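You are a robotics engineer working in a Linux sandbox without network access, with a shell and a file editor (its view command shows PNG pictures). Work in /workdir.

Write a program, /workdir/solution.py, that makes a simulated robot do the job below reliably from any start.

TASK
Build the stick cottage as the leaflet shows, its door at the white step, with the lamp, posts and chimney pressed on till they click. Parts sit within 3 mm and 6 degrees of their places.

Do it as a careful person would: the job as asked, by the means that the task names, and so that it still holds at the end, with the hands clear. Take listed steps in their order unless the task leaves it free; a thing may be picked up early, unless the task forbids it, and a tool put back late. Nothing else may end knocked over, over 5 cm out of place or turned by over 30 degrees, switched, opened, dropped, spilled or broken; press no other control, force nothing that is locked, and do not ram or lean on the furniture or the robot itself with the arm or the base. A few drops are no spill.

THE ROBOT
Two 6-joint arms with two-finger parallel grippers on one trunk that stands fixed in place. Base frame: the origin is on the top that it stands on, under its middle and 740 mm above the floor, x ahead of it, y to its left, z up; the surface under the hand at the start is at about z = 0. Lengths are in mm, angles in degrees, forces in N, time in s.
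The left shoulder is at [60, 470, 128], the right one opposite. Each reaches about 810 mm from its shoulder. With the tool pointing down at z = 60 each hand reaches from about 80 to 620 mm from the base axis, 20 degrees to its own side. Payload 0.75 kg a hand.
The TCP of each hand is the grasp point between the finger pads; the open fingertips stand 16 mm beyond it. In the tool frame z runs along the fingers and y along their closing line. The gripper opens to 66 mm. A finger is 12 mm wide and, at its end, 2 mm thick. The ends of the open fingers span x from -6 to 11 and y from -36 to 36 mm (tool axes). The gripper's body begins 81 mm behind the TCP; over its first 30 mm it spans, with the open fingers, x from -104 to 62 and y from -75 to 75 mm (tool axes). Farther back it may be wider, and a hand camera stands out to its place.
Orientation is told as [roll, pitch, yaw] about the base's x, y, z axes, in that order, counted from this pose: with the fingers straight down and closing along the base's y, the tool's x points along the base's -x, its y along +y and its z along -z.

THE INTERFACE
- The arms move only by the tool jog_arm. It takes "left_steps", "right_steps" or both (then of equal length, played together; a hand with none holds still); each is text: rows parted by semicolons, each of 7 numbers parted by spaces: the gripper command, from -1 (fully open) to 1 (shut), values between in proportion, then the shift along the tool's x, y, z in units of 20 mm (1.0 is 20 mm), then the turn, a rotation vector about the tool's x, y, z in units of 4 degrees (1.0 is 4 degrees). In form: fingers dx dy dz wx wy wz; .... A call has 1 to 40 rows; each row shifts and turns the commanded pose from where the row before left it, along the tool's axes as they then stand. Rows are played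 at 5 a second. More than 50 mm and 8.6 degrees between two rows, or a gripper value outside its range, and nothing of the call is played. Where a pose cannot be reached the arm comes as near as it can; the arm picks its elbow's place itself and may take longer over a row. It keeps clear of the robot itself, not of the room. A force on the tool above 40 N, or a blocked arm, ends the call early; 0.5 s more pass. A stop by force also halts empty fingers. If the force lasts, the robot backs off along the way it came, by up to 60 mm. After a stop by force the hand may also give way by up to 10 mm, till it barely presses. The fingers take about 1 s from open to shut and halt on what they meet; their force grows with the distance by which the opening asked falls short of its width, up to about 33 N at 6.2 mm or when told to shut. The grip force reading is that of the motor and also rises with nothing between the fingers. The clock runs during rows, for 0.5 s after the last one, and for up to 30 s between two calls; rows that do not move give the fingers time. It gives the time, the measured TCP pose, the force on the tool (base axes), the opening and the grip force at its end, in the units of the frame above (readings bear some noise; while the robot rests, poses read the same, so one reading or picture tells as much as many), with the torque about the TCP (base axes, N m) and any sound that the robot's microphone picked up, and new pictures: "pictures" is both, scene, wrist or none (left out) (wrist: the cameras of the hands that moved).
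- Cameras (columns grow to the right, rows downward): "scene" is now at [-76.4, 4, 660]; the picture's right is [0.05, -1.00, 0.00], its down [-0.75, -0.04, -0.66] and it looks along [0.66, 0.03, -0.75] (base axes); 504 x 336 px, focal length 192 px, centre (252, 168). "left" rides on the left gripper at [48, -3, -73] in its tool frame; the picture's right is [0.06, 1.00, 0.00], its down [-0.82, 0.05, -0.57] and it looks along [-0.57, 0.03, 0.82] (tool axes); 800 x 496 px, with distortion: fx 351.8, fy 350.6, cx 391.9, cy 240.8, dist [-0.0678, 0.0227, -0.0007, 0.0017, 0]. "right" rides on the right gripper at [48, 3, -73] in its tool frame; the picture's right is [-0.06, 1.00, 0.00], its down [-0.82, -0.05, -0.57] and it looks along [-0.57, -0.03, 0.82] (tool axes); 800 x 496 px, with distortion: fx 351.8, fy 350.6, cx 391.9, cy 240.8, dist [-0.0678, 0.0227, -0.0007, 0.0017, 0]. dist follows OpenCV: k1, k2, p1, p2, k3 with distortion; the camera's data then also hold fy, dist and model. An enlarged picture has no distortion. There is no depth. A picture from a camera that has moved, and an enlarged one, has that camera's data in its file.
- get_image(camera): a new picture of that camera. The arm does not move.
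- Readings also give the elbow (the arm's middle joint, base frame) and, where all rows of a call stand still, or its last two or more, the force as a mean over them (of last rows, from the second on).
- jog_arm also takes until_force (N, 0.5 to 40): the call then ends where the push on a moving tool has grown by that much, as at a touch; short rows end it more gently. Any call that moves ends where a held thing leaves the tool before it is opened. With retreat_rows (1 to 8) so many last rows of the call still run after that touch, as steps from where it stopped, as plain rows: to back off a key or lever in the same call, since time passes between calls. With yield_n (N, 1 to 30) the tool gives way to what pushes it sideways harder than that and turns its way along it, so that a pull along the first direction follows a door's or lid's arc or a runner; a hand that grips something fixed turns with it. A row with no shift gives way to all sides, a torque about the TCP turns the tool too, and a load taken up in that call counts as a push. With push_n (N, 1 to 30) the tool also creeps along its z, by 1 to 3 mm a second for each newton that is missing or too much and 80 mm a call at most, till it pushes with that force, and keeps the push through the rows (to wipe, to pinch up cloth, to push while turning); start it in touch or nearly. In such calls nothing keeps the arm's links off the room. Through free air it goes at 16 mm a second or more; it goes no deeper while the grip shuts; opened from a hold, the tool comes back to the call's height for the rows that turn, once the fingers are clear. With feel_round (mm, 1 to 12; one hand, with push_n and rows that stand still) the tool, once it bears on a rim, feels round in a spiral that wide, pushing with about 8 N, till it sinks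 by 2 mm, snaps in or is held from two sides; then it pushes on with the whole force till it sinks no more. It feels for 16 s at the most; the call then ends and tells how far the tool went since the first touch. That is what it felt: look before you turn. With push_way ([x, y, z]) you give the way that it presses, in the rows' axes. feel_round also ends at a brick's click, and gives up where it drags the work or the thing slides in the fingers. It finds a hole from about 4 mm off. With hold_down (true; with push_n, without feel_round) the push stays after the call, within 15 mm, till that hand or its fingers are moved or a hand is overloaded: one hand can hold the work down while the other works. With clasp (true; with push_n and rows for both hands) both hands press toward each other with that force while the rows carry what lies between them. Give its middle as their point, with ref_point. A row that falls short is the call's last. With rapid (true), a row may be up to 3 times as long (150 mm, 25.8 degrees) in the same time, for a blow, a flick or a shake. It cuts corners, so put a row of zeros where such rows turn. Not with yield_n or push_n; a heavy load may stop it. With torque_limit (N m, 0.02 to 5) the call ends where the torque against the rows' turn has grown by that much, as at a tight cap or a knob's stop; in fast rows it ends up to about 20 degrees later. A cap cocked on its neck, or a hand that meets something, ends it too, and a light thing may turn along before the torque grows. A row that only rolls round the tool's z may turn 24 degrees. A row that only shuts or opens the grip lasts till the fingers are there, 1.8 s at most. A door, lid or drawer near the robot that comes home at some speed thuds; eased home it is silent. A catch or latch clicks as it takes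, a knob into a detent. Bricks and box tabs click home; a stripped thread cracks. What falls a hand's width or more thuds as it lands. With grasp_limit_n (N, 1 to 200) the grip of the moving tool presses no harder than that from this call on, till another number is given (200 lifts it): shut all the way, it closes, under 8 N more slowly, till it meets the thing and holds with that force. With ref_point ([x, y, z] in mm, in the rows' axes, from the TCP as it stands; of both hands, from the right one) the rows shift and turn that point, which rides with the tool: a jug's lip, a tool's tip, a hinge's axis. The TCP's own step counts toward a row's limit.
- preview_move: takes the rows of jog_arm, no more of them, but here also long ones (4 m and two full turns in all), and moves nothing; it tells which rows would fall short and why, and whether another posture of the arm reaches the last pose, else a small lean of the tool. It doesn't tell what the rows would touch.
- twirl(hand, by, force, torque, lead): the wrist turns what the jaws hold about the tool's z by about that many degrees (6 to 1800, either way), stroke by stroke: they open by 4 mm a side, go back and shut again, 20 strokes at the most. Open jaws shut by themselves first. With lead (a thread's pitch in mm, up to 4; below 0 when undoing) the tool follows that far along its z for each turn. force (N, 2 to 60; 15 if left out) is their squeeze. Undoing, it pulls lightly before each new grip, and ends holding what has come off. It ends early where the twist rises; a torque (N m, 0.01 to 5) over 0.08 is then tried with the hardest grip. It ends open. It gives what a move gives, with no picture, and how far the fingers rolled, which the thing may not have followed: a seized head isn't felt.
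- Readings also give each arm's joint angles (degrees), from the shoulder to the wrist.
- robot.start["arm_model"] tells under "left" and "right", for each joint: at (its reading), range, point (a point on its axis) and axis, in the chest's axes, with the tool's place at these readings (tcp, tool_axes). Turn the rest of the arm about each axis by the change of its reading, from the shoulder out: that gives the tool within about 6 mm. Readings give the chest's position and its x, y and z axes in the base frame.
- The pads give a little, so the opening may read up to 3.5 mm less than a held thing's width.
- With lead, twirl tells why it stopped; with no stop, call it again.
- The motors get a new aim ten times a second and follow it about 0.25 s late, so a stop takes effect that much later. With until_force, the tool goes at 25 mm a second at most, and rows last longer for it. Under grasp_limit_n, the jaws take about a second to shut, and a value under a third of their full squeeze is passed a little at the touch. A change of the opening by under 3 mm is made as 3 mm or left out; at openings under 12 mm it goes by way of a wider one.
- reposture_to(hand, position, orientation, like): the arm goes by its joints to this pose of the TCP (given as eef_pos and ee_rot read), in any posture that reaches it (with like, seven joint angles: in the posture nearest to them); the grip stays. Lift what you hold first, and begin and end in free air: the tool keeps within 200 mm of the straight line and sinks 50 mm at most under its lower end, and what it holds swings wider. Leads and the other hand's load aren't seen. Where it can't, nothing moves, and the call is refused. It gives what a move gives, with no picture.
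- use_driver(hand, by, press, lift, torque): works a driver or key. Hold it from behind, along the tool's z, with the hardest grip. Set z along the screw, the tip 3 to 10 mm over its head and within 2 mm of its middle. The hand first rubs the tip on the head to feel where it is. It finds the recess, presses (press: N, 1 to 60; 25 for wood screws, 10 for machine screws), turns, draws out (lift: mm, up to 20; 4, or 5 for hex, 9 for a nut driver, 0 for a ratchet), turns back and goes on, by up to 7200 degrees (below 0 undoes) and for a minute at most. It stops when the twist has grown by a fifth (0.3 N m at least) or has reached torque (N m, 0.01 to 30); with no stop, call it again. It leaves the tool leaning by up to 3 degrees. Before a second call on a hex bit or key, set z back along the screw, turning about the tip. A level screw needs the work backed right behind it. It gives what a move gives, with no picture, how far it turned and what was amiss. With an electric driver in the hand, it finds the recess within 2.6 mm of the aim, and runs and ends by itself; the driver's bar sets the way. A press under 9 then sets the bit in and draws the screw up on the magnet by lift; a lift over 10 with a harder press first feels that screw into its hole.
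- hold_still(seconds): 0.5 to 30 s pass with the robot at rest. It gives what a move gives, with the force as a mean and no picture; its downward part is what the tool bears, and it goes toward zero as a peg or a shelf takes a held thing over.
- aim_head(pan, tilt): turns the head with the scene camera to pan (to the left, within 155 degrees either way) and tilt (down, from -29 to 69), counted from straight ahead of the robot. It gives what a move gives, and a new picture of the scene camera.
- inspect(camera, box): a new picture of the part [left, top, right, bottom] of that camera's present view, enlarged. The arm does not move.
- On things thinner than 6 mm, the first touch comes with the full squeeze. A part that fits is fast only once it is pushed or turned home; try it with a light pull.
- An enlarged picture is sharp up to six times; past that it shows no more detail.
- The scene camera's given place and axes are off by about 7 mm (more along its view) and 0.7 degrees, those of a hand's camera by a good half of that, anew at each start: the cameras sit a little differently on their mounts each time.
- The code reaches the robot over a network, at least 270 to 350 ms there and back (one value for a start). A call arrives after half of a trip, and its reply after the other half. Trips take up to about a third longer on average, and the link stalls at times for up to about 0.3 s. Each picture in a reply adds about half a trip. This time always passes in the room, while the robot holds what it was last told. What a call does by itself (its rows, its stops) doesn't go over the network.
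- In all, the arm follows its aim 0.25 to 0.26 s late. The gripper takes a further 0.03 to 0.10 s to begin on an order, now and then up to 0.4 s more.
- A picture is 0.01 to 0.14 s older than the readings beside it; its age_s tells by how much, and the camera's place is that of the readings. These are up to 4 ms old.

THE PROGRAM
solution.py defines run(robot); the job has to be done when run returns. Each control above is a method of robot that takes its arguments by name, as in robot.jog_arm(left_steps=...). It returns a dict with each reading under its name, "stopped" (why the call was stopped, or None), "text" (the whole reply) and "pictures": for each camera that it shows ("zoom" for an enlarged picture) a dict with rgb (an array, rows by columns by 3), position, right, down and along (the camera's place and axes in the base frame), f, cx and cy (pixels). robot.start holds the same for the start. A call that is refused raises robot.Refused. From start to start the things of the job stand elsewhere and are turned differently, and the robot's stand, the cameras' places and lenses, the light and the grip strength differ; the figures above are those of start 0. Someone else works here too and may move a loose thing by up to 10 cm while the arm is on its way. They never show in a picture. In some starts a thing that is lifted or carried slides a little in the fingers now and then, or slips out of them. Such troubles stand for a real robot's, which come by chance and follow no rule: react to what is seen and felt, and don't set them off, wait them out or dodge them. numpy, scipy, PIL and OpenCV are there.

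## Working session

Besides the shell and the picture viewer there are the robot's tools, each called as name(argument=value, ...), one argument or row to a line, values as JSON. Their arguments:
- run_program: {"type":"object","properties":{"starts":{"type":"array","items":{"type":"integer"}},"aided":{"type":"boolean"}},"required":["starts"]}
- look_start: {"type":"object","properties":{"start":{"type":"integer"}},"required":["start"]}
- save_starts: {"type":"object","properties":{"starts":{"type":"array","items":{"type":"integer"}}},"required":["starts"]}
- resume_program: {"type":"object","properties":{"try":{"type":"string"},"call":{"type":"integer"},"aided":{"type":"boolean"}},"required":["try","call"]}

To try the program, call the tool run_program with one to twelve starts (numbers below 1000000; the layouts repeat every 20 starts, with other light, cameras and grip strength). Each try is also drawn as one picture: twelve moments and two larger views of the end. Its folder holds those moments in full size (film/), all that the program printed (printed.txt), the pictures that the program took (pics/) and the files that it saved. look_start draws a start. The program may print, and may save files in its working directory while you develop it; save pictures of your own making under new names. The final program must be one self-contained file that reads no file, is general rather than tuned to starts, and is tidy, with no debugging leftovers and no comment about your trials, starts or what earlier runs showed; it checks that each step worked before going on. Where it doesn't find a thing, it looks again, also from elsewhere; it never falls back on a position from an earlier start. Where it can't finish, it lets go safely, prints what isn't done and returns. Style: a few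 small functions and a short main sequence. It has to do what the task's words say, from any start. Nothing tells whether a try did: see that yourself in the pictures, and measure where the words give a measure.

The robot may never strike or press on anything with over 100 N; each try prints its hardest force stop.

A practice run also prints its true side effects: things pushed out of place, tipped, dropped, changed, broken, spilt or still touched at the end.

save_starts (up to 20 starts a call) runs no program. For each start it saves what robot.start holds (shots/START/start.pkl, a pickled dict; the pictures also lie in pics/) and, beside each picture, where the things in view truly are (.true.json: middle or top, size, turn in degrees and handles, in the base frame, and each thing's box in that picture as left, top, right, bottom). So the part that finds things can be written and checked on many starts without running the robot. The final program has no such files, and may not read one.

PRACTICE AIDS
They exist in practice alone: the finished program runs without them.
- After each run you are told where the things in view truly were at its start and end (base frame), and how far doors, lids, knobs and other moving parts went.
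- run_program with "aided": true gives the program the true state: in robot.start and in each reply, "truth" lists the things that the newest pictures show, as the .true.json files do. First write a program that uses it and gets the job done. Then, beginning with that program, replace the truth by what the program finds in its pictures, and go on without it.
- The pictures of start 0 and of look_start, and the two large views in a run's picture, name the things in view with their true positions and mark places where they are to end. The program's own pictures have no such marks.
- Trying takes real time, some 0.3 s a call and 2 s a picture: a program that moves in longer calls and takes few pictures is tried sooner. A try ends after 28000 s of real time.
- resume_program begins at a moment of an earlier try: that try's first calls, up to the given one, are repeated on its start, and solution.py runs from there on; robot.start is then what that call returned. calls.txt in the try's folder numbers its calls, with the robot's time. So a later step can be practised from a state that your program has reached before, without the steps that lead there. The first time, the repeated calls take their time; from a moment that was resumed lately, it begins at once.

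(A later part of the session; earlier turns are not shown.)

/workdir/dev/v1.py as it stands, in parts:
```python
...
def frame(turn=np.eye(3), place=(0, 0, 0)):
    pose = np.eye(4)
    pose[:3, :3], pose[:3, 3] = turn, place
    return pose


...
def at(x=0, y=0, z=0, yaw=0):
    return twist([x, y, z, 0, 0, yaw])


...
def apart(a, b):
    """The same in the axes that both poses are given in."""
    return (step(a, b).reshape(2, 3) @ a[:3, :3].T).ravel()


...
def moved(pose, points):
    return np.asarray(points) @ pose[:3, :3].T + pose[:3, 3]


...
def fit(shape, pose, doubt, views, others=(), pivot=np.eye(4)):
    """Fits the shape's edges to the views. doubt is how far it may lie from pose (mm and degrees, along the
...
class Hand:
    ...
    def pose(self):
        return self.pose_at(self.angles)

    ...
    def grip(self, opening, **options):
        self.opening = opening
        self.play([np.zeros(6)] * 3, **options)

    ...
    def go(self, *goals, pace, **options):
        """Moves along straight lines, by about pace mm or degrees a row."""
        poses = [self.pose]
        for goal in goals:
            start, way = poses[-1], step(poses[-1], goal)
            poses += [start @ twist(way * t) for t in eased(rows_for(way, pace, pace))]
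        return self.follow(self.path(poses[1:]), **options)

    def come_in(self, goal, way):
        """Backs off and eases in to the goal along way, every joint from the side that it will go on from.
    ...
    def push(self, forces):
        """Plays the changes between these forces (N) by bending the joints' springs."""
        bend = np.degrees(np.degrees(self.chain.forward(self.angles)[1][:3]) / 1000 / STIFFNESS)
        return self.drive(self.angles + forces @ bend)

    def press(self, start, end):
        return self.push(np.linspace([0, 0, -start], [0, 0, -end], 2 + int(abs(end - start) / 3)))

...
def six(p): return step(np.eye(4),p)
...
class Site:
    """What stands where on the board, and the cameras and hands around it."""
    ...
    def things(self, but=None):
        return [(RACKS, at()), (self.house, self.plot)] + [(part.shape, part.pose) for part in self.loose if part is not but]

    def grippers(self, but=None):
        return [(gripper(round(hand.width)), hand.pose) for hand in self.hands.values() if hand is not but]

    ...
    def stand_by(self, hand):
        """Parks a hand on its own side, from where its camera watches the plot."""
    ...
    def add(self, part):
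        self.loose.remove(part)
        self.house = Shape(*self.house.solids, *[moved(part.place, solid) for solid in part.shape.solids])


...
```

run_program(
  starts=[15,3,4],
  aided=true,
)

```text
start 15: the program ran to its end; ended at 882 s after 428 calls; force stops 0; side effects: none; picture: runs/025_start15/film.png
truly, at the start (base frame, mm): cottage plot middle [214.0, -20.0, 29.0], turned -90.0 degrees; plain wall middle [276.0, 285.0, 54.0], turned 0.0 degrees; window wall middle [159.0, 225.0, 54.0], turned 0.0 degrees; window wall middle [276.0, -335.0, 54.0], turned 0.0 degrees; door wall middle [159.0, -335.0, 54.0], turned 0.0 degrees; cottage roof middle [259.0, -215.0, 50.0], turned -90.0 degrees; battery puck lamp middle [124.0, -170.0, 32.0], turned -90.0 degrees; grooved post middle [169.0, 105.0, 59.0], turned -90.0 degrees; grooved post middle [259.0, 105.0, 59.0], turned -90.0 degrees; grooved post middle [169.0, 160.0, 59.0], turned -90.0 degrees; grooved post middle [259.0, 160.0, 59.0], turned -90.0 degrees; chimney stack middle [124.0, -255.0, 34.0], turned -90.0 degrees; blue craft board middle [214.0, -20.0, 16.0], turned -90.0 degrees; stick cottage leaflet middle [490.0, -65.0, 133.0], turned -92.0 degrees
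truly, at the end (base frame, mm): cottage plot middle [204.0, -11.0, 29.0], turned -90.0 degrees; plain wall middle [249.0, -12.0, 68.0], turned -90.0 degrees; window wall middle [204.0, 34.0, 68.0], turned 0.0 degrees; window wall middle [204.0, -57.0, 68.0], turned -1.0 degrees; door wall middle [160.0, -11.0, 68.0], turned 90.0 degrees; cottage roof middle [204.0, -13.0, 125.0], turned -91.0 degrees; battery puck lamp middle [204.0, -11.0, 46.0], turned -89.0 degrees; grooved post middle [159.0, -56.0, 63.0], turned -91.0 degrees; grooved post middle [249.0, -57.0, 63.0], turned -91.0 degrees; grooved post middle [159.0, 34.0, 63.0], turned -89.0 degrees; grooved post middle [249.0, 34.0, 63.0], turned -90.0 degrees; chimney stack middle [203.0, -44.0, 160.0], turned -91.0 degrees; blue craft board middle [214.0, -20.0, 16.0], turned -90.0 degrees; stick cottage leaflet middle [490.0, -65.0, 133.0], turned -92.0 degrees
 0.64 1.78 0.41 0.51 0.07]
     plot [-9.19  9.74  0.03] 0.68
     held change [ 0.11  0.07  0.03  0.06 -0.11  0.04] 0.58
   by sight   [0.26 0.61 1.75 0.34 0.62 0.06]
  in [-0.28 -0.08  0.63 -0.23 -0.62 -0.13] [0.5, 1.6, 2.9]
     plot [-9.15  9.78  0.09] 0.78
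     held change [ 0.08  0.25 -0.08  0.24 -0.09  0.06] 0.58
  in by sight [-0.27  0.07  0.52  0.01 -0.71 -0.12]
  down [-0.18 -1.93 -0.25 -0.33  0.22  0.37] [-4.3, -9.5, -4.4]
  press 3 [ 0.61 -1.94 -0.75 -0.33  0.22  0.37] [-3.0, -6.0, 0.2]
     plot [-9.34  9.53 -0.04] 0.79
  FINAL roof [ 1.68 -1.49 -0.95 -0.43 -1.05  0.24] 0.56
  truth [('cottage plot', [205.0, -10.0, 29.0], -90.0, 0), ('cottage roof', [205.0, -11.0, 125.0], -90.0, 0), ('chimney stack', [124.0, -255.0, 34.0], -90.0, 0)]
===== chimney lean 0 t 786.6
  seen [ 0.14 -0.08 -0.04  0.   -0.11  0.11] 0.88 0.0
  seen [-0.09 -0.02 -0.14  0.22  0.13 -0.19] 0.86 0.0
  at grasp [ 0.21  0.12 -0.73  0.14  0.21 -0.47]
  held [ 0.13  0.4  -0.27  0.32 -0.08 -0.01] 0.78 w 17.0
   by reading [ 0.55 -0.33  1.24  0.27 -0.08  0.19]
     plot [-8.86  9.57  0.05] 0.53
     held change [ 0.12  0.19 -1.96 -1.54 -0.26  0.36] 0.65
   by sight   [ 0.92 -0.54  3.36  1.81  0.18 -0.05]
   by reading [ 0.56 -1.8  -1.61  0.03  0.36 -0.05]
   by reading [ 0.52  1.15  1.1   0.44  0.14 -0.17]
   by reading [-1.22 -0.13 -1.78 -0.04  0.66 -0.16]
   by reading [ 0.77  0.79  0.1   0.14  0.25 -0.08]
     plot [-8.98  9.66  0.02] 0.53
     held change [ 0.08  0.36  0.68  1.33 -0.18 -0.15] 0.74
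   by sight   [ 0.45  0.54 -0.46 -1.18  0.47  0.04]
  in [-0.23  0.49  6.19  1.19 -0.56 -0.03] [1.5, 2.2, 8.0]
  STIRRED [-1.68 -0.14  1.1   0.71 -0.44 -0.1 ] [-1.0, -2.4, 0.6]
     plot [-10.13   9.42  -0.75] 0.5
     held change [-0.26 -0.22 -0.34 -0.94  0.36  0.16] 0.62
  in by sight [-0.46 -0.13  0.75 -0.23 -0.06  0.81]
  down [-0.17  0.84 -0.1   0.13  0.01 -0.05] [1.8, 6.1, 0.6]
  press 8 [-0.06  0.02 -0.92  0.33 -0.   -0.12] [2.8, 9.5, 6.2]
  press 15 [ 0.04 -0.08 -1.12  0.34 -0.   -0.22] [1.0, 4.2, 8.0]
      !! 862.4 None ['heard: pop, pop'] w 17.0
  press 21 [-0.1  -0.54 -1.53  0.23  0.11 -0.12] [0.0, 5.2, 13.3]
      !! 864.1 None ['heard: snap'] w 17.0
  press 26 [-0.38 -2.09 -2.19 -0.27  0.14 -0.05] [-0.5, 2.6, 16.9]
     plot [-10.35   8.67  -0.62] 0.51
  FINAL chimney [-0.08 -1.74 -1.89 -0.42  0.11 -0.08] 0.77
  truth [('cottage plot', [204.0, -11.0, 29.0], -90.0, 0), ('cottage roof', [204.0, -13.0, 125.0], -91.0, 0), ('chimney stack', [203.0, -44.0, 160.0], -91.0, 0)]

start 3: the program ran to its end; ended at 940 s after 473 calls; force stops 0; side effects: none; picture: runs/025_start3/film.png
truly, at the start (base frame, mm): cottage plot middle [364.0, -70.0, 29.0], turned -90.0 degrees; plain wall middle [426.0, 235.0, 54.0], turned 0.0 degrees; window wall middle [309.0, 175.0, 54.0], turned 0.0 degrees; window wall middle [426.0, -385.0, 54.0], turned 0.0 degrees; door wall middle [309.0, -385.0, 54.0], turned 0.0 degrees; cottage roof middle [409.0, -265.0, 50.0], turned -90.0 degrees; battery puck lamp middle [274.0, -220.0, 32.0], turned -90.0 degrees; grooved post middle [319.0, 55.0, 59.0], turned -90.0 degrees; grooved post middle [409.0, 55.0, 59.0], turned -90.0 degrees; grooved post middle [319.0, 110.0, 59.0], turned -90.0 degrees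; grooved post middle [409.0, 110.0, 59.0], turned -90.0 degrees; chimney stack middle [274.0, -305.0, 34.0], turned -90.0 degrees; blue craft board middle [364.0, -70.0, 16.0], turned -90.0 degrees; stick cottage leaflet middle [643.0, -95.0, 133.0], turned -88.0 degrees
truly, at the end (base frame, mm): cottage plot middle [353.0, -66.0, 29.0], turned -89.0 degrees; plain wall middle [398.0, -65.0, 68.0], turned -89.0 degrees; window wall middle [352.0, -22.0, 68.0], turned 2.0 degrees; window wall middle [353.0, -112.0, 68.0], turned 1.0 degrees; door wall middle [307.0, -68.0, 68.0], turned 91.0 degrees; cottage roof middle [352.0, -66.0, 125.0], turned -89.0 degrees; battery puck lamp middle [353.0, -66.0, 46.0], turned -88.0 degrees; grooved post middle [309.0, -113.0, 63.0], turned -87.0 degrees; grooved post middle [399.0, -110.0, 63.0], turned -89.0 degrees; grooved post middle [307.0, -23.0, 63.0], turned -90.0 degrees; grooved post middle [397.0, -20.0, 63.0], turned -89.0 degrees; chimney stack middle [352.0, -97.0, 160.0], turned -89.0 degrees; blue craft board middle [364.0, -70.0, 16.0], turned -90.0 degrees; stick cottage leaflet middle [643.0, -95.0, 133.0], turned -88.0 degrees
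d change [ 0.19 -0.06 -0.9   0.78 -0.27  0.31] 0.71
   by sight   [-3.33  0.5   5.49 -0.29 -0.23 -0.09]
   by reading [ 1.49  0.73  6.13  0.22 -0.41 -0.09]
   by reading [ 0.59 -0.48 -0.3  -0.07 -0.62 -0.11]
     plot [-8.31  3.59  2.5 ] 0.43
     held change [-0.19 -0.07 -0.15  0.04  0.18  0.03] 0.71
   by sight   [ 0.48 -0.5  -0.08 -0.09 -0.84 -0.19]
  in [-0.39  1.08  8.3   0.4   0.65  0.16] [6.9, 7.0, 5.4]
  STIRRED [-2.08 -1.99  6.7   0.2   0.64  0.15] [1.3, 1.6, 0.7]
  STIRRED [-2.59 -1.09  7.32  0.4   0.65  0.25] [0.3, -0.3, 0.3]
     plot [-11.45   3.12   1.27] 0.38
     held change [ 0.22  0.06  0.27 -0.13 -0.16  0.12] 0.72
  in by sight [ 1.47 -0.51  7.67  0.26  0.46  1.6 ]
  AGAIN
   by reading [-1.51 -1.11  2.61  0.25 -0.07 -0.12]
     plot [-11.33   3.06   1.3 ] 0.38
     held change [-0.07 -0.11 -0.16 -0.04  0.12  0.06] 0.72
   by sight   [-1.36 -1.02  2.77  0.31 -0.17 -0.18]
   by reading [-1.81 -0.32  0.75  0.11 -0.07 -0.18]
   by reading [ 0.05  0.22 -2.55  0.21  0.03 -0.09]
     plot [-11.36   3.07   1.2 ] 0.37
     held change [ 0.05 -0.39 -1.41 -2.13 -0.21  0.2 ] 0.65
   by sight   [-0.14  0.59 -1.05  2.34  0.3  -0.38]
   by reading [-0.68  1.1   0.57  0.63  0.28 -0.34]
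   by reading [ 0.48 -1.25  2.36  0.53  0.18 -0.34]
   by reading [-0.83  0.7   0.64  0.43  0.18 -0.34]
     plot [-11.27   2.97   1.26] 0.38
     held change [-0.15  0.44  1.59  2.16  0.25 -0.58] 0.77
   by sight   [-0.49  0.12 -1.04 -1.71 -0.12  0.3 ]
   by reading [-0.   -0.04 -2.46 -0.2   0.21  0.37]
     plot [-11.45   3.03   1.12] 0.38
     held change [ 0.16 -0.01 -0.16  0.14 -0.22  0.34] 0.74
   by sight   [-0.41 -0.11 -2.33 -0.35  0.44 -0.12]
  in [ 0.02  2.19  8.08  0.85 -0.43  0.08] [3.8, 2.5, 11.5]
  STIRRED [-0.11  0.66  0.84  0.35 -0.14  0.17] [2.6, 3.5, 1.9]
     plot [-11.71   3.47   0.67] 0.38
     held change [-0.04 -0.24 -0.18 -0.32  0.19  0.19] 0.77
  in by sight [ 0.29 -0.15  0.52 -0.01  0.04  0.83]
  down [-0.58 -0.09 -0.47  0.09  0.25  0.32] [1.8, 3.3, 3.3]
  press 8 [-0.78 -0.24 -0.68 -0.01  0.25  0.32] [-1.0, -2.4, 5.8]
  press 15 [-0.88 -0.34 -0.97 -0.01  0.25  0.32] [2.9, 1.8, 15.5]
      !! 919.0 None ['heard: snap'] w 16.7
  press 21 [-0.58 -0.44 -1.9  -0.21  0.25  0.32] [2.0, 0.4, 19.6]
     plot [-12.13   3.75   0.36] 0.36
  FINAL chimney [ 0.17 -0.51 -1.47 -0.05 -0.14  0.24] 0.83
  truth [('cottage plot', [353.0, -66.0, 29.0], -89.0, 0), ('cottage roof', [352.0, -66.0, 125.0], -89.0, 0), ('chimney stack', [352.0, -97.0, 160.0], -89.0, 0)]

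start 4: the program ran to its end; ended at 910 s after 499 calls; force stops 0; side effects: none; picture: runs/025_start4/film.png
truly, at the start (base frame, mm): cottage plot middle [364.0, 80.0, 29.0], turned -90.0 degrees; plain wall middle [426.0, 385.0, 54.0], turned 0.0 degrees; window wall middle [309.0, 325.0, 54.0], turned 0.0 degrees; window wall middle [426.0, -235.0, 54.0], turned 0.0 degrees; door wall middle [309.0, -235.0, 54.0], turned 0.0 degrees; cottage roof middle [409.0, -115.0, 50.0], turned -90.0 degrees; battery puck lamp middle [274.0, -70.0, 32.0], turned -90.0 degrees; grooved post middle [319.0, 205.0, 59.0], turned -90.0 degrees; grooved post middle [409.0, 205.0, 59.0], turned -90.0 degrees; grooved post middle [319.0, 260.0, 59.0], turned -90.0 degrees; grooved post middle [409.0, 260.0, 59.0], turned -90.0 degrees; chimney stack middle [274.0, -155.0, 34.0], turned -90.0 degrees; blue craft board middle [364.0, 80.0, 16.0], turned -90.0 degrees; stick cottage leaflet middle [638.0, -18.0, 133.0], turned -89.0 degrees
truly, at the end (base frame, mm): cottage plot middle [355.0, 79.0, 29.0], turned -88.0 degrees; plain wall middle [400.0, 81.0, 68.0], turned -88.0 degrees; window wall middle [353.0, 124.0, 68.0], turned 2.0 degrees; window wall middle [357.0, 33.0, 68.0], turned 3.0 degrees; door wall middle [309.0, 77.0, 68.0], turned 92.0 degrees; cottage roof middle [355.0, 77.0, 125.0], turned -87.0 degrees; battery puck lamp middle [355.0, 79.0, 46.0], turned -88.0 degrees; grooved post middle [311.0, 32.0, 63.0], turned -88.0 degrees; grooved post middle [401.0, 35.0, 63.0], turned -88.0 degrees; grooved post middle [308.0, 122.0, 63.0], turned -88.0 degrees; grooved post middle [398.0, 125.0, 63.0], turned -89.0 degrees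; chimney stack middle [357.0, 46.0, 160.0], turned -87.0 degrees; blue craft board middle [364.0, 80.0, 16.0], turned -90.0 degrees; stick cottage leaflet middle [638.0, -18.0, 133.0], turned -89.0 degrees
 0.73 -0.58 -0.24]
     plot [-6.44 -0.49  3.06] 0.39
     held change [ 0.07 -0.16 -0.22 -0.99  0.17 -0.57] 0.66
   by sight   [-1.29 -0.71  7.74  1.74 -0.71  0.11]
   by reading [ 0.38  0.5   0.49  0.56 -0.9   0.15]
     plot [-6.37 -1.04  2.29] 0.42
     held change [ 0.09 -0.05  0.12 -1.21 -0.26 -0.44] 0.72
   by sight   [ 0.08 -0.05  0.22  1.75 -0.58 -0.22]
   by reading [ 0.28 -0.31 -0.03  0.38 -0.38 -0.26]
     plot [-6.5  -1.16  2.12] 0.41
     held change [ 0.11  0.01 -0.05 -0.02 -0.22 -0.23] 0.7
   by sight   [ 0.06 -0.41  0.03  0.42 -0.16 -0.23]
  in [-0.35  0.83  7.29 -0.14 -0.12  0.24] [8.3, 10.6, 4.3]
  STIRRED [-1.81  1.57  6.73  0.25 -0.31  0.51] [9.2, 10.6, 5.0]
  STIRRED [-0.65 -0.9   8.51  0.05 -0.23  0.57] [-2.6, -3.8, -2.1]
     plot [-6.51 -0.61  1.73] 0.41
     held change [ 0.   -0.01 -0.06 -0.26  0.15 -0.61] 0.71
  in by sight [-0.52 -1.46  8.36 -0.23 -0.09  0.35]
  AGAIN
   by reading [-0.75 -1.35 -3.59 -0.39  0.31  0.05]
     plot [-6.58 -0.6   1.58] 0.42
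     held change [ 0.11  0.01  0.06  0.19 -0.27  0.34] 0.71
   by sight   [-0.93 -1.4  -3.68 -0.58  0.57 -0.45]
   by reading [-1.36  0.03 -0.05 -0.37  0.57 -0.13]
   by reading [ 0.46 -0.53 -0.29 -0.76  0.4  -0.31]
     plot [-6.56 -0.55  1.66] 0.41
     held change [ 0.12  0.34 -0.25  1.41 -0.03 -0.66] 0.61
   by sight   [ 0.41 -0.85  0.05 -2.16  0.38  0.42]
   by reading [ 0.47 -0.13 -0.13 -0.29  0.47  0.26]
     plot [-6.6  -0.58  1.6 ] 0.42
     held change [-0.18 -0.44  0.35 -1.48  0.37  0.15] 0.69
   by sight   [ 0.57  0.3  -0.48  1.21  0.14  0.05]
  in [-0.79  0.01  6.49 -0.93 -0.34 -0.11] [9.3, 11.5, 4.2]
  STIRRED [-2.56 -1.04  3.62 -1.34 -0.19  0.38] [-2.0, -3.6, -3.2]
     plot [-8.19 -0.91  1.67] 0.44
     held change [-0.14 -0.08  0.05 -0.02  0.43 -0.3 ] 0.74
  in by sight [-1.16 -0.71  3.77 -1.37  0.22 -0.01]
  down [ 0.98  1.64  0.26  0.5  -0.03 -0.35] [7.5, 11.9, 3.3]
  press 8 [ 0.68  1.11  0.35  0.4  -0.04 -0.15] [4.8, 7.9, 5.3]
  press 15 [ 0.4  -1.06  0.4  -0.09 -0.23 -0.04] [5.3, 8.9, 13.1]
      !! 892.0 None ['heard: pop'] w 17.4
  press 21 [ 0.34 -2.01 -0.   -0.19 -0.33  0.01] [2.9, 5.9, 17.7]
      !! 893.6 None ['heard: snap, pop'] w 17.4
  press 26 [ 0.23 -2.29 -1.13 -0.39 -0.33  0.02] [4.5, 8.4, 23.3]
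     plot [-7.79 -0.93  2.14] 0.39
  FINAL chimney [ 0.15 -2.03 -1.29 -0.3  -0.07 -0.51] 0.78
  truth [('cottage plot', [355.0, 79.0, 29.0], -88.0, 0), ('cottage roof', [355.0, 77.0, 125.0], -87.0, 0), ('chimney stack', [357.0, 46.0, 160.0], -87.0, 0)]
```

```bash
cd /workdir; ./lg 025_start15 025_start3 025_start4 | cut -c1-330 | grep -vE "^(lamp|chimney)" | sed 's/| held \[[^]]*\]/held/'; cat > dev/x2.py <<'E'


_print = print
def quiet(f, *a):
    global print
    print = lambda *a, **k: None
    try: return f(*a)
    finally: print = _print
def rel(site, part, pose): return apart(site.plot @ part.place, pose)
class Spy:
    def __init__(s, r): s.r = r; s.start = r.start; s.Refused = r.Refused; s.heard = []
    def __getattr__(s, n):
        def f(**k):
            a = getattr(s.r, n)(**k)
            for l in a['text'].split('\n'):
                if 'heard' in l: _print('        HEARD in', n, a.get('time'), l); s.heard.append(l)
            return a
        return f
def see(tag, site, hand, part):
    views = site.views(hand, moved(site.plot @ part.place, [0, 0, 30])); quiet(site.track, views, [(part.shape, site.plot @ part.place)])
    p, s = fit(part.shape, site.plot @ part.place, [.5, .5, .5, 3, 3, 2], views, site.things(part) + site.grippers())
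    T = [(t['centre'][2], t['tilt']) for t in site.robot.get_image(camera='scene').get('truth', []) if 'post' in t['name'] and t['centre'][2] > 61]
    print(f'  {tag:10s}', rel(site, part, p), 'F', hand.reply[hand.name + '_contact_force'], 'tip', hand.pose[:3, 3], 'plot', six(site.plot)[[0, 1, 5]], T)
def run(robot):
    robot = Spy(robot)
    site = Site(robot); hand = site.hands['left']
    for k, part in enumerate(site.loose[1:5]):
        quiet(take, site, hand, part); quiet(put, site, hand, part)
        print('post', k, hand.clicked)
        up = hand.pose; top = site.plot @ part.place @ at(z=80)
        hand.grip(0); goal = frame(up[:3, :3], top[:3, 3])
        for _ in range(2): hand.come_in(at(z=4) @ goal, (0, 0, -1))
        hand.go(at(z=-1) @ goal, pace=2.5); hand.press(0, 15); see('pressed', site, hand, part)
        way = np.array([[1, 0, 0], [0, -1, 0], [0, 1, 0], [-1, 0, 0]][k]); robot.heard = []
        for f in range(1, 8):
            hand.push(np.array([way * (f - 1), way * f])); see(f'side {f}', site, hand, part)
            if robot.heard: break
        hand.push(np.linspace(way * f, way * 0, 4)); see('back', site, hand, part)
        hand.press(15, 0); hand.go(at(z=15) @ hand.pose, pace=4); see('off', site, hand, part)
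        robot.hold_still(seconds=2)
        for _ in range(2): hand.come_in(at(z=4) @ goal, (0, 0, -1))
        hand.go(at(z=-1) @ goal, pace=2.5); robot.heard = []
        for f in range(0, 28, 4):
            hand.press(f, f + 4)
            if robot.heard: print('   re-snap at', f + 4); break
        hand.press(f + 4, 0); hand.go(at(z=30) @ hand.pose, pace=6); site.add(part)
    site.stand_by(hand)
E
./mk x2.py
```

```text
##### 025_start15
 | scene True [2.3 -10.0 2.0 -0.8 -0.2 -0.3]
back right post lean 10 t 96.3: seen 0.73 0.0 seen 0.67 0.0 held 0.67 w 15.2 {held change [-0.73 -0.25 -0.69 -0.75 0.52 -2.02] 0.67} <4/2> in [-0.7 -1.8 6.4] STIRRED [-5.9 -2.1 -0.3] p8 p15 !snap p21 FINAL [0.1 0.2 -1.2 -0.0 0.1 -0.9] 0.73
front right post lean 0 t 168.0: seen 0.76 0.0 seen 0.77 0.0 held 0.78 w 15.2 <3/2> in [-1.1 -1.1 6.7] STIRRED [-2.6 -0.0 -0.2] p8 p15 !snap p21 FINAL [-0.5 0.2 -0.9 0.1 0.6 -0.0] 0.76
back left post lean 0 t 235.3: seen 0.84 0.0 seen 0.8 0.0 held 0.79 w 15.2 {held change [-0.56 -1.07 -0.46 -0.66 0.68 -3.5 ] 0.73} {held change [-0.24 0.26 0.68 -0.02 -0.38 2.8 ] 0.82} <4/3> in [0.6 -0.9 6.2] STIRRED [-4.3 -0.4 0.2] {held change [-1.52 0.16 -0.36 0.04 1.25 2.07] 0.73} p8 p15 p21 !sn
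front left post lean 0 t 310.2: seen 0.84 0.0 seen 0.76 0.0 held 0.83 w 15.2 <3/2> in [0.7 -1.3 7.3] STIRRED [-2.9 -1.6 1.] p8 p15 p21 !snap p26 FINAL [-0.7 -0.4 -0.7 -0.4 0.6 0.1 ] 0.69
plain wall lean 0 t 378.4: seen 1.0 0.0 seen 0.97 0.0 held 0.96 w 2.9 <5/2> in [0.3 1.9 58.3] FINAL [0.2 -0.3 -0.8 -0.3 0.0 0.1] 0.87
left window wall lean 0 t 446.4: seen 1.0 0.0 seen 0.99 0.0 held 0.96 w 1.9 {held change [1.96 1.04 0.53 0.84 -0.54 0. ] 0.85} <6/5> in [-1.1 1.6 59.2] FINAL [0.2 1.1 -1.1 0.6 0.1 -0.2] 0.95
right window wall lean 0 t 537.9: seen 1.0 0.0 seen 0.99 0.0 held 0.97 w 1.9 {held change [1.8 -0.18 -0.73 -0.04 -1.89 -0.13] 0.87} <7/2> in [-1.5 -0.8 58.6] FINAL [-0. 0.7 -1.1 0.4 -0.2 0.0] 1.0
door wall lean 0 t 621.2: seen 0.98 0.007 seen 1.0 0.003 held 0.94 w 2.9 {held change [-1.85 0.1 -0.24 0.09 0.31 0.05] 0.85} <8/6> in [-0.0 -2.4 57.4] FINAL [-0.8 0.3 -2.0 -0.0 0.5 0.5] 0.97
roof lean 0 t 725.4: seen 0.68 0.0 seen 0.67 0.001 held 0.74 w 5.1 <3/2> in [-0.3 -0.1 0.6] p3 FINAL [1.7 -1.5 -0.9 -0.4 -1.1 0.2] 0.56 | truth [('cottage plot', [205.0, -10.0, 29.0], -90.0, 0), ('cottage roof', [205.0, -11.0, 125.0], -90.0, 0), ('chimney stack', [124.0, -255.0, 34.0], -90.0, 0)]
##### 025_start3
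 | scene True [-1. -1.5 7.6 0.0 -0.1 0.1]
back right post lean 45 t 102.0: seen 0.67 0.0 seen 0.65 0.0 held 0.62 w 15.0 <3/2> in [-0.1 -1.5 7.2] STIRRED [-6.8 -3.6 1.2] p8 p15 p21 !snap p26 FINAL [0.1 -0.1 -1.1 -0.1 0.1 -1.0] 0.71
front right post lean 30 t 164.0: seen 0.65 0.0 seen 0.65 0.0 held 0.59 w 15.0 {held change [-0.49 4.91 0.55 3.26 0.46 -0.24] 0.63} {held change [-0.11 4.22 -0.04 3.91 0.08 -0.33] 0.65} <7/3> in [0.8 -3.3 6.5] STIRRED [-6.1 -2.4 0.6] {plot [-10.57 -2.32 1.58] 0.28} p8 p15 p21 !snap p26 FINAL [0.6 1
back left post lean 20 t 245.9: seen 0.7 0.0 seen 0.76 0.002 held 0.69 w 15.0 <2/2> in [0.7 -2.1 8.1] STIRRED [-2.8 -1.5 0.7] p8 p15 p21 !snap p26 FINAL [0.2 -0.3 -1.4 -0.1 -0.1 0.2] 0.75
front left post lean 0 t 310.2: seen 0.68 0.0 seen 0.78 0.0 held 0.73 w 15.0 {held change [-0.19 -0.18 -0.25 0.06 -0.14 1.91] 0.75} {held change [0.48 0.46 1.12 0.03 0.35 -3.82] 0.76} {held change [-0.29 -0.42 -1.1 -0.18 -0.25 2. ] 0.75} {held change [0.41 0.36 1.47 0.09 0.26 -2.66] 0.69} {held chan
plain wall lean 35 t 453.1: seen 0.99 0.0 seen 0.84 0.0 held 0.91 w 2.9 <3/2> in [0.1 2.1 55.5] FINAL [0.6 0.6 -0.4 0.4 -0.2 -0.1] 0.94
left window wall lean 30 t 518.2: seen 0.91 0.0 seen 0.88 0.0 held 0.86 w 2.7 <6/2> in [0.1 1.6 57.2] FINAL [1.0 1.0 -1.5 0.6 0.3 0.1] 0.98
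right window wall lean 0 t 596.6: seen 0.98 0.0 seen 1.0 0.0 held 0.97 w 1.9 {held change [2.02 -0.56 -0.39 -0.44 -2.48 -0.13] 0.87} <3/2> in [-1.9 -1.9 58.8] FINAL [-0.0 0.2 -0.2 -0.2 -0.3 0.0] 0.98
door wall lean 0 t 656.0: seen 0.97 0.0 seen 1.0 0.0 held 0.96 w 2.9 <7/3> in [0.7 -1.3 55.4] FINAL [0.0 0.7 -0.7 0.3 -0.2 0.3 ] 0.93
roof lean 0 t 736.1: seen 0.58 0.006 seen 0.6 0.003 held 0.61 w 5.1 {held change [1.96 -0.92 -0.63 -0.61 -1.87 -0.25] 0.52} {held change [0.14 2.79 -0.2 1.29 -0.01 0.08] 0.52} <4/3> in [-0.3 1.3 0.4] p3 FINAL [0.5 1.2 -1.5 -0.0 -1.4 -0.2] 0.6 | truth [('cottage plot', [356.0, -67.0, 29.0], -87.0, 
##### 025_start4
 | scene True [-4.4 7.8 -14.6 0.7 0.1 0.0]
back right post lean 5 t 87.9: seen 0.82 0.0 seen 0.75 0.0 held 0.8 w 15.2 <4/2> in [-0.3 -0.8 7.8] STIRRED [-4.4 -4.8 1.0] {held change [-2.48 0.09 -0.12 0.07 2.61 0.54] 0.64} p8 p15 p21 !snap p26 FINAL [-0.3 0.1 -0.8 -0.1 0.1 -1.2 ] 0.72
front right post lean 0 t 160.4: seen 0.81 0.0 seen 0.77 0.0 held 0.82 w 15.2 <2/2> in [-0.4 -0.1 3.2] p8 !snap p15 FINAL [-0.2 0.0 -1.0 0.0 0.3 -0.0] 0.81
back left post lean 0 t 211.5: seen 0.83 0.0 seen 0.79 0.0 held 0.77 w 15.2 {held change [1.22 -0.34 0.45 0.03 -0.78 -3.45] 0.76} <6/4> in [0.3 -2.0 7.5] STIRRED [1. -1.4 6.5] STIRRED [1. -1.6 6.5] {held change [-0.07 0.48 -0.08 0.19 0.24 2.25] 0.77} | AGAIN {held change [0.79 -0.39 -0.45 -0. -0.03 
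front left post lean 0 t 376.7: seen 0.87 0.0 seen 0.78 0.0 held 0.77 w 15.2 {held change [-2.01 -0.27 -1.94 -0.22 2.14 0.5 ] 0.7} <3/3> in [-0.8 -0.3 6.2] STIRRED [-2.1 -1.4 1.6] p8 p15 p21 !snap p26 FINAL [-0.7 -0.4 -0.6 -0.5 0.7 -0.8] 0.73
plain wall lean 0 t 443.7: seen 0.99 0.0 seen 0.95 0.0 held 0.95 w 2.8 <2/2> in [0.1 1.8 58.7] FINAL [-0.3 -0.1 -0.6 -0.2 -0.2 0.1] 0.93
left window wall lean 0 t 496.4: seen 1.0 0.0 seen 1.0 0.0 held 0.97 w 1.9 <3/3> in [-1.8 0.1 60.1] FINAL [1.2 0.7 -0.7 0.5 0.1 0.5] 0.98
right window wall lean 35 t 569.6: seen 1.0 0.0 seen 0.96 0.0 held 0.82 w 2.8 <5/3> in [-1.7 -0.5 56.1] FINAL [0.1 0.4 -0.4 0.2 -0.1 0.1] 0.99
door wall lean 25 t 635.4: seen 1.0 0.0 seen 0.96 0.0 held 0.84 w 2.8 <6/2> in [-1.2 -1.9 56.0] FINAL [0.1 -0.8 -1.1 -0.9 -0.1 -0.2] 0.93
roof lean 35 t 708.4: seen 0.45 0.23 | LOST roof it is not where it was | truth [('cottage roof', [389.0, -50.0, 50.0], -94.0, 0)] | look right [-0.4 -19.9 0.1 0.1 -0.1 -0.1] [0.3 0.2 0.2 0.1 0.1 0.0] 3328.0 | find [(array([25.5, -126.8, -3.9]), np.float64(0.5)), (array([25.1, -127.9, -0.5]), np.float64(0.3)), (array([20.6 , -12
roof lean 35 t 723.2: seen 0.66 0.0 seen 0.78 0.007 held 0.78 w 5.0 <2/2> in [-0.9 0.6 -0.9] p3 FINAL [2.2 0.3 -1.9 -0.0 -1.6 0.5] 0.62 | truth [('cottage plot', [357.0, 80.0, 29.0], -87.0, 0), ('cottage roof', [358.0, 80.0, 125.0], -86.0, 0), ('chimney stack', [274.0, -155.0, 34.0], -90.0, 0)]
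```

run_program(
  starts=[4],
  aided=true,
)

```text
start 4: the program ran to its end; ended at 663 s after 434 calls; force stops 0; side effects: none; picture: runs/026_start4/film.png
truly, at the start (base frame, mm): cottage plot middle [364.0, 80.0, 29.0], turned -90.0 degrees; plain wall middle [426.0, 385.0, 54.0], turned 0.0 degrees; window wall middle [309.0, 325.0, 54.0], turned 0.0 degrees; window wall middle [426.0, -235.0, 54.0], turned 0.0 degrees; door wall middle [309.0, -235.0, 54.0], turned 0.0 degrees; cottage roof middle [409.0, -115.0, 50.0], turned -90.0 degrees; battery puck lamp middle [274.0, -70.0, 32.0], turned -90.0 degrees; grooved post middle [319.0, 205.0, 59.0], turned -90.0 degrees; grooved post middle [409.0, 205.0, 59.0], turned -90.0 degrees; grooved post middle [319.0, 260.0, 59.0], turned -90.0 degrees; grooved post middle [409.0, 260.0, 59.0], turned -90.0 degrees; chimney stack middle [274.0, -155.0, 34.0], turned -90.0 degrees; blue craft board middle [364.0, 80.0, 16.0], turned -90.0 degrees; stick cottage leaflet middle [638.0, -18.0, 133.0], turned -89.0 degrees
truly, at the end (base frame, mm): cottage plot middle [355.0, 77.0, 29.0], turned -86.0 degrees; plain wall middle [426.0, 385.0, 54.0], turned 0.0 degrees; window wall middle [309.0, 325.0, 54.0], turned 0.0 degrees; window wall middle [426.0, -235.0, 54.0], turned 0.0 degrees; door wall middle [309.0, -235.0, 54.0], turned 0.0 degrees; cottage roof middle [409.0, -115.0, 50.0], turned -90.0 degrees; battery puck lamp middle [274.0, -70.0, 32.0], turned -90.0 degrees; grooved post middle [313.0, 30.0, 63.0], turned -87.0 degrees; grooved post middle [403.0, 35.0, 63.0], turned -87.0 degrees; grooved post middle [307.0, 120.0, 63.0], turned -87.0 degrees;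 grooved post middle [397.0, 125.0, 63.0], turned -87.0 degrees; chimney stack middle [274.0, -155.0, 34.0], turned -90.0 degrees; blue craft board middle [364.0, 80.0, 16.0], turned -90.0 degrees; stick cottage leaflet middle [638.0, -18.0, 133.0], turned -89.0 degrees
 -0.44 -0.49 -0.45 -0.28  0.2 ] F [-2.9, -2.5, 15.6] tip [ 37.15  39.49 102.63] plot [-6.92 -4.37  2.02] [(63.0, 0), (63.0, 0), (63.0, 0)]
  side 6     [-0.05 -0.48 -0.47 -0.41 -0.12 -0.01] F [-0.4, -6.4, 19.3] tip [ 37.25  40.14 102.71] plot [-6.59 -3.81  2.19] [(63.0, 0), (63.0, 0), (63.0, 0)]
  side 7     [-0.14 -0.47 -0.47 -0.48 -0.04  0.17] F [0.0, -7.0, 19.7] tip [ 37.33  41.17 102.66] plot [-6.17 -3.07  2.43] [(63.0, 0), (63.0, 0), (63.0, 0)]
  back       [-0.09 -0.26 -0.5  -0.19 -0.05  0.11] F [-1.6, 2.3, 19.9] tip [ 37.61  41.34 102.7 ] plot [-5.92 -2.87  2.52] [(63.0, 0), (63.0, 0), (63.0, 0)]
  off        [-0.07 -0.54 -0.28 -0.31 -0.14  0.09] F [0.5, -0.6, -3.7] tip [ 38.53  39.9  115.31] plot [-5.77 -3.14  2.5 ] [(63.0, 0), (63.0, 0), (63.0, 0)]
        HEARD in jog_arm 562.8 heard: snap
post 3 True
  pressed    [-0.52 -0.29 -0.3  -0.29  0.21 -0.68] F [1.6, -0.9, 19.8] tip [-52.02  39.97 102.63] plot [-5.53 -3.3   2.23] [(63.0, 0), (63.0, 0), (63.0, 0), (63.0, 0)]
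  side 1     [ 0.26 -0.07 -0.38 -0.13 -0.62  0.25] F [1.4, 1.2, 18.8] tip [-52.2   39.92 102.69] plot [-5.72 -3.3   2.25] [(63.0, 0), (63.0, 0), (63.0, 0), (63.0, 0)]
  side 2     [-1.    0.09 -0.2  -0.19 -0.01  3.29] F [5.4, -3.1, 20.3] tip [-52.43  39.84 102.73] plot [-5.96 -3.29  2.29] [(63.0, 0), (63.0, 0), (63.0, 0), (63.0, 0)]
  side 3     [-0.98  0.16 -0.37 -0.11 -0.07  3.32] F [1.9, 2.7, 16.4] tip [-53.06  39.92 102.69] plot [-6.51 -3.09  2.44] [(63.0, 0), (63.0, 0), (63.0, 0), (63.0, 0)]
  side 4     [-0.87  0.03  0.04 -0.15 -0.1   3.05] F [3.9, -0.1, 20.9] tip [-53.63  39.87 102.66] plot [-7.03 -3.01  2.56] [(63.0, 0), (63.0, 0), (63.0, 0), (63.0, 0)]
  side 5     [-0.   -0.05 -0.43 -0.07 -0.43 -0.06] F [7.0, -2.5, 20.1] tip [-54.49  39.79 102.81] plot [-7.59 -2.97  2.71] [(63.0, 0), (63.0, 0), (63.0, 0), (63.0, 0)]
  side 6     [-0.87  0.19  0.25 -0.1  -0.13  3.13] F [5.3, 1.2, 20.9] tip [-55.25  39.75 102.79] plot [-8.29 -2.88  2.93] [(63.0, 0), (63.0, 0), (63.0, 0), (63.0, 0)]
  side 7     [-0.11 -0.08 -0.44 -0.1  -0.35  0.1 ] F [6.2, 0.8, 20.7] tip [-56.4   39.59 102.73] plot [-9.21 -2.72  3.24] [(63.0, 0), (63.0, 0), (63.0, 0), (63.0, 0)]
  back       [-0.7   0.26 -0.   -0.02  0.1   2.89] F [-1.3, -1.0, 20.9] tip [-56.85  39.48 102.69] plot [-9.74 -2.7   3.46] [(63.0, 0), (63.0, 0), (63.0, 0), (63.0, 0)]
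  off        [-0.98 -0.18 -0.02 -0.2   0.76  0.26] F [1.7, -1.8, -3.0] tip [-55.4   40.07 115.94] plot [-9.43 -2.78  3.37] [(63.0, 0), (63.0, 0), (63.0, 0), (63.0, 0)]
```

```bash
cd /workdir; cut -c1-150 runs/026_start4/printed.txt | sed 's/  */ /g' | grep -E "HEARD|post|re-snap|pressed|side [47]|off" | head -32
```

```text
 HEARD in jog_arm 108.2 heard: snap
post 0 True
 pressed [ 0.08 0.29 -1.11 0.13 -0.07 -1.63] F [2.4, -3.4, 20.0] tip [ 38.88 -50.87 102.73] plot [-4.28 -4.86 -0.03] [(63.0, 0)]
 side 4 [ 0.07 0.27 -1.32 -0.01 0.12 -1.95] F [-5.1, 2.3, 16.8] tip [ 39.67 -50.72 102.73] plot [-3.69 -5.01 0.08] [(63.0, 0)]
 side 7 [ 0.1 0.22 -0.84 -0.04 0.14 -1.88] F [-8.5, 5.3, 14.8] tip [ 41.88 -50.5 102.64] plot [-2.04 -5.15 0.62] [(63.0, 0)]
 HEARD in jog_arm 164.2 heard: pop
 HEARD in jog_arm 166.2 heard: snap
 off [ 0.21 0.08 -0.03 -0.16 -0.28 -1.45] F [-8.4, 10.8, -3.2] tip [ 39.23 -49.48 115.91] plot [-2.12 -4.86 0.69] [(63.0, 0)]
 HEARD in jog_arm 250.9 heard: snap
post 1 True
 pressed [-0.26 -0.11 -0.19 0.05 0.23 -0.33] F [-1.4, 3.5, 16.3] tip [-48.12 -50.17 102.55] plot [-2.71 -4.66 0.11] [(63.0, 0), (63.0, 0)]
 side 4 [-0.24 -0.18 -0.13 0.13 0.23 -0.58] F [0.1, 3.7, 17.2] tip [-48.12 -51.57 102.74] plot [-2.97 -5.78 0.32] [(63.0, 0), (63.0, 0)]
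 side 7 [-0.03 -0.03 -0.56 0.25 0.03 -1.13] F [-0.6, 7.5, 16.1] tip [-48.72 -53.67 102.87] plot [-3.98 -7.31 1.04] [(63.0, 0), (63.0, 0)]
 off [-0.3 -0.15 -0.19 -0.09 0.39 -1.14] F [1.6, -1.2, -3.5] tip [-50.25 -50.42 116.19] plot [-4.96 -6.12 0.62] [(63.0, 0), (63.0, 0)]
 HEARD in jog_arm 414.5 heard: snap
post 2 True
 pressed [ 0.14 -0.18 -0.58 -0.23 -0.39 0.34] F [-2.7, 2.2, 16.6] tip [ 36.81 37.31 102.65] plot [-7.1 -6.09 1.6 ] [(63.0, 0), (63.0, 0), (63.
 side 4 [ 0.15 -0.31 -0.54 -0.43 -0.3 0.45] F [0.8, -4.9, 19.0] tip [ 36.84 38.79 102.63] plot [-7.22 -5.01 1.78] [(63.0, 0), (63.0, 0), (63.
 side 7 [-0.14 -0.47 -0.47 -0.48 -0.04 0.17] F [0.0, -7.0, 19.7] tip [ 37.33 41.17 102.66] plot [-6.17 -3.07 2.43] [(63.0, 0), (63.0, 0), (63.
 off [-0.07 -0.54 -0.28 -0.31 -0.14 0.09] F [0.5, -0.6, -3.7] tip [ 38.53 39.9 115.31] plot [-5.77 -3.14 2.5 ] [(63.0, 0), (63.0, 0), (63.
 HEARD in jog_arm 562.8 heard: snap
post 3 True
 pressed [-0.52 -0.29 -0.3 -0.29 0.21 -0.68] F [1.6, -0.9, 19.8] tip [-52.02 39.97 102.63] plot [-5.53 -3.3 2.23] [(63.0, 0), (63.0, 0), (63.
 side 4 [-0.87 0.03 0.04 -0.15 -0.1 3.05] F [3.9, -0.1, 20.9] tip [-53.63 39.87 102.66] plot [-7.03 -3.01 2.56] [(63.0, 0), (63.0, 0), (63.
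 side 7 [-0.11 -0.08 -0.44 -0.1 -0.35 0.1 ] F [6.2, 0.8, 20.7] tip [-56.4 39.59 102.73] plot [-9.21 -2.72 3.24] [(63.0, 0), (63.0, 0), (63.0
 off [-0.98 -0.18 -0.02 -0.2 0.76 0.26] F [1.7, -1.8, -3.0] tip [-55.4 40.07 115.94] plot [-9.43 -2.78 3.37] [(63.0, 0), (63.0, 0), (63.
```

```bash
cd /workdir; tail -18 runs/025_start15/calls.txt | tr '\n' ';'; cat > dev/x3.py <<'E'


def run(robot):
    def say(tag, a):
        T = robot.get_image(camera='scene')
        print(tag, a.get('time'), a.get('right_contact_force'), a.get('right_eef_pos'), [l for l in (a['text'] + '\n' + T['text']).split('\n') if 'heard' in l],
              [(t['name'].split()[-1], t['centre'], t['tilt']) for t in T['truth'] if t['name'].split()[-1] in ('post', 'roof', 'stack')])
    say('start', robot.start)
    say('still', robot.hold_still(seconds=2))
    for k in range(5):
        say('up', robot.jog_arm(right_steps='1 0 0 -0.1 0 0 0; 1 0 0 -0.1 0 0 0; 1 0 0 0 0 0 0'))
E
./mk x3.py
```

```text
411 852.7 s get_image;412 853.3 s inspect;413 854.0 s inspect;414 856.7 s jog_arm;415 858.5 s jog_arm;416 860.5 s jog_arm;417 862.4 s jog_arm;418 864.1 s jog_arm;419 867.2 s jog_arm;420 868.9 s jog_arm;421 871.4 s jog_arm;422 871.8 s get_image;423 872.4 s inspect;424 873.0 s inspect;425 874.6 s get_image;426 878.8 s jog_arm;427 880.9 s jog_arm;428 881.3 s get_image;
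```

resume_program(
  try="025_start15",
  call=419,
  aided=true,
)

```text
start 15: the program ran to its end; ended at 882 s after 13 calls; force stops 0; side effects: ct chimney is still touched; picture: runs/027_start15/film.png
truly, at the start (base frame, mm): cottage plot middle [214.0, -20.0, 29.0], turned -90.0 degrees; plain wall middle [276.0, 285.0, 54.0], turned 0.0 degrees; window wall middle [159.0, 225.0, 54.0], turned 0.0 degrees; window wall middle [276.0, -335.0, 54.0], turned 0.0 degrees; door wall middle [159.0, -335.0, 54.0], turned 0.0 degrees; cottage roof middle [259.0, -215.0, 50.0], turned -90.0 degrees; battery puck lamp middle [124.0, -170.0, 32.0], turned -90.0 degrees; grooved post middle [169.0, 105.0, 59.0], turned -90.0 degrees; grooved post middle [259.0, 105.0, 59.0], turned -90.0 degrees; grooved post middle [169.0, 160.0, 59.0], turned -90.0 degrees; grooved post middle [259.0, 160.0, 59.0], turned -90.0 degrees; chimney stack middle [124.0, -255.0, 34.0], turned -90.0 degrees; blue craft board middle [214.0, -20.0, 16.0], turned -90.0 degrees; stick cottage leaflet middle [490.0, -65.0, 133.0], turned -92.0 degrees
truly, at the end (base frame, mm): cottage plot middle [204.0, -11.0, 29.0], turned -90.0 degrees; plain wall middle [249.0, -12.0, 68.0], turned -90.0 degrees; window wall middle [204.0, -57.0, 68.0], turned -1.0 degrees; door wall middle [160.0, -11.0, 68.0], turned 90.0 degrees; cottage roof middle [205.0, -13.0, 145.0], turned -91.0 degrees; grooved post middle [159.0, -56.0, 63.0], turned -91.0 degrees; grooved post middle [249.0, -57.0, 63.0], turned -91.0 degrees; grooved post middle [159.0, 34.0, 63.0], turned -89.0 degrees; grooved post middle [249.0, 34.0, 63.0], turned -90.0 degrees; chimney stack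 middle [205.0, -45.0, 181.0], turned -92.0 degrees; blue craft board middle [214.0, -20.0, 16.0], turned -90.0 degrees; stick cottage leaflet middle [490.0, -65.0, 133.0], turned -92.0 degrees
start 867.2 [-1.2, -1.3, -3.6] [199.7, -45.1, 174.0] [] [('roof', [204.0, -13.0, 126.0], 1), ('post', [159.0, -56.0, 63.0], 0), ('post', [249.0, -57.0, 63.0], 2), ('post', [159.0, 34.0, 63.0], 0), ('post', [249.0, 34.0, 63.0], 0)]
still 870.6 [-0.1, 0.1, -3.7] [199.8, -45.2, 174.8] [] [('roof', [204.0, -13.0, 127.0], 1), ('post', [159.0, -56.0, 63.0], 0), ('post', [249.0, -57.0, 63.0], 1), ('post', [159.0, 34.0, 63.0], 0), ('post', [249.0, 34.0, 63.0], 0)]
up 872.7 [-0.1, -0.4, -2.2] [200.1, -45.6, 177.6] [] [('roof', [204.0, -14.0, 129.0], 1), ('post', [159.0, -56.0, 63.0], 0), ('post', [249.0, -57.0, 63.0], 1), ('post', [159.0, 34.0, 63.0], 0), ('post', [249.0, 34.0, 63.0], 0)]
up 874.8 [-0.2, -0.7, -4.3] [200.0, -45.8, 178.6] [] [('roof', [204.0, -14.0, 131.0], 1), ('post', [159.0, -56.0, 63.0], 0), ('post', [249.0, -57.0, 63.0], 1), ('post', [159.0, 34.0, 63.0], 0), ('post', [249.0, 34.0, 63.0], 0)]
up 876.8 [-1.8, -2.5, -4.6] [200.6, -45.3, 184.1] [] [('roof', [205.0, -13.0, 136.0], 1), ('post', [159.0, -56.0, 63.0], 0), ('post', [249.0, -57.0, 63.0], 1), ('post', [159.0, 34.0, 63.0], 0), ('post', [249.0, 34.0, 63.0], 0)]
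up 878.9 [-1.4, -1.4, -5.1] [200.4, -46.0, 187.4] [] [('roof', [205.0, -14.0, 139.0], 1), ('post', [159.0, -56.0, 63.0], 0), ('post', [249.0, -57.0, 63.0], 1), ('post', [159.0, 34.0, 63.0], 0), ('post', [249.0, 34.0, 63.0], 0)]
up 881.0 [-0.8, -1.3, -4.9] [200.8, -45.2, 193.3] [] [('roof', [205.0, -14.0, 145.0], 1), ('post', [159.0, -56.0, 63.0], 0), ('post', [249.0, -57.0, 63.0], 1), ('post', [159.0, 34.0, 63.0], 0), ('post', [249.0, 34.0, 63.0], 0)]
```

```bash
cd /workdir/runs/025_start3; ls k*roof* k*chim*; python3 - <<'E'
import glob,cv2,numpy as np
a=cv2.imread(glob.glob('k*roof_final.jpg')[0]); b=cv2.imread(sorted(glob.glob('k*chimney.jpg'))[1])
cv2.imwrite('/tmp/a.jpg',np.vstack([a,b]))
E
```

```text
k059_roof.jpg
k060_roof.jpg
k061_roof.jpg
k062_roof.jpg
k063_roof_final.jpg
k065_chimney.jpg
k066_chimney.jpg
k067_chimney.jpg
k068_chimney.jpg
k069_chimney.jpg
k070_chimney.jpg
k071_chimney.jpg
k072_chimney.jpg
k073_chimney_final.jpg
```

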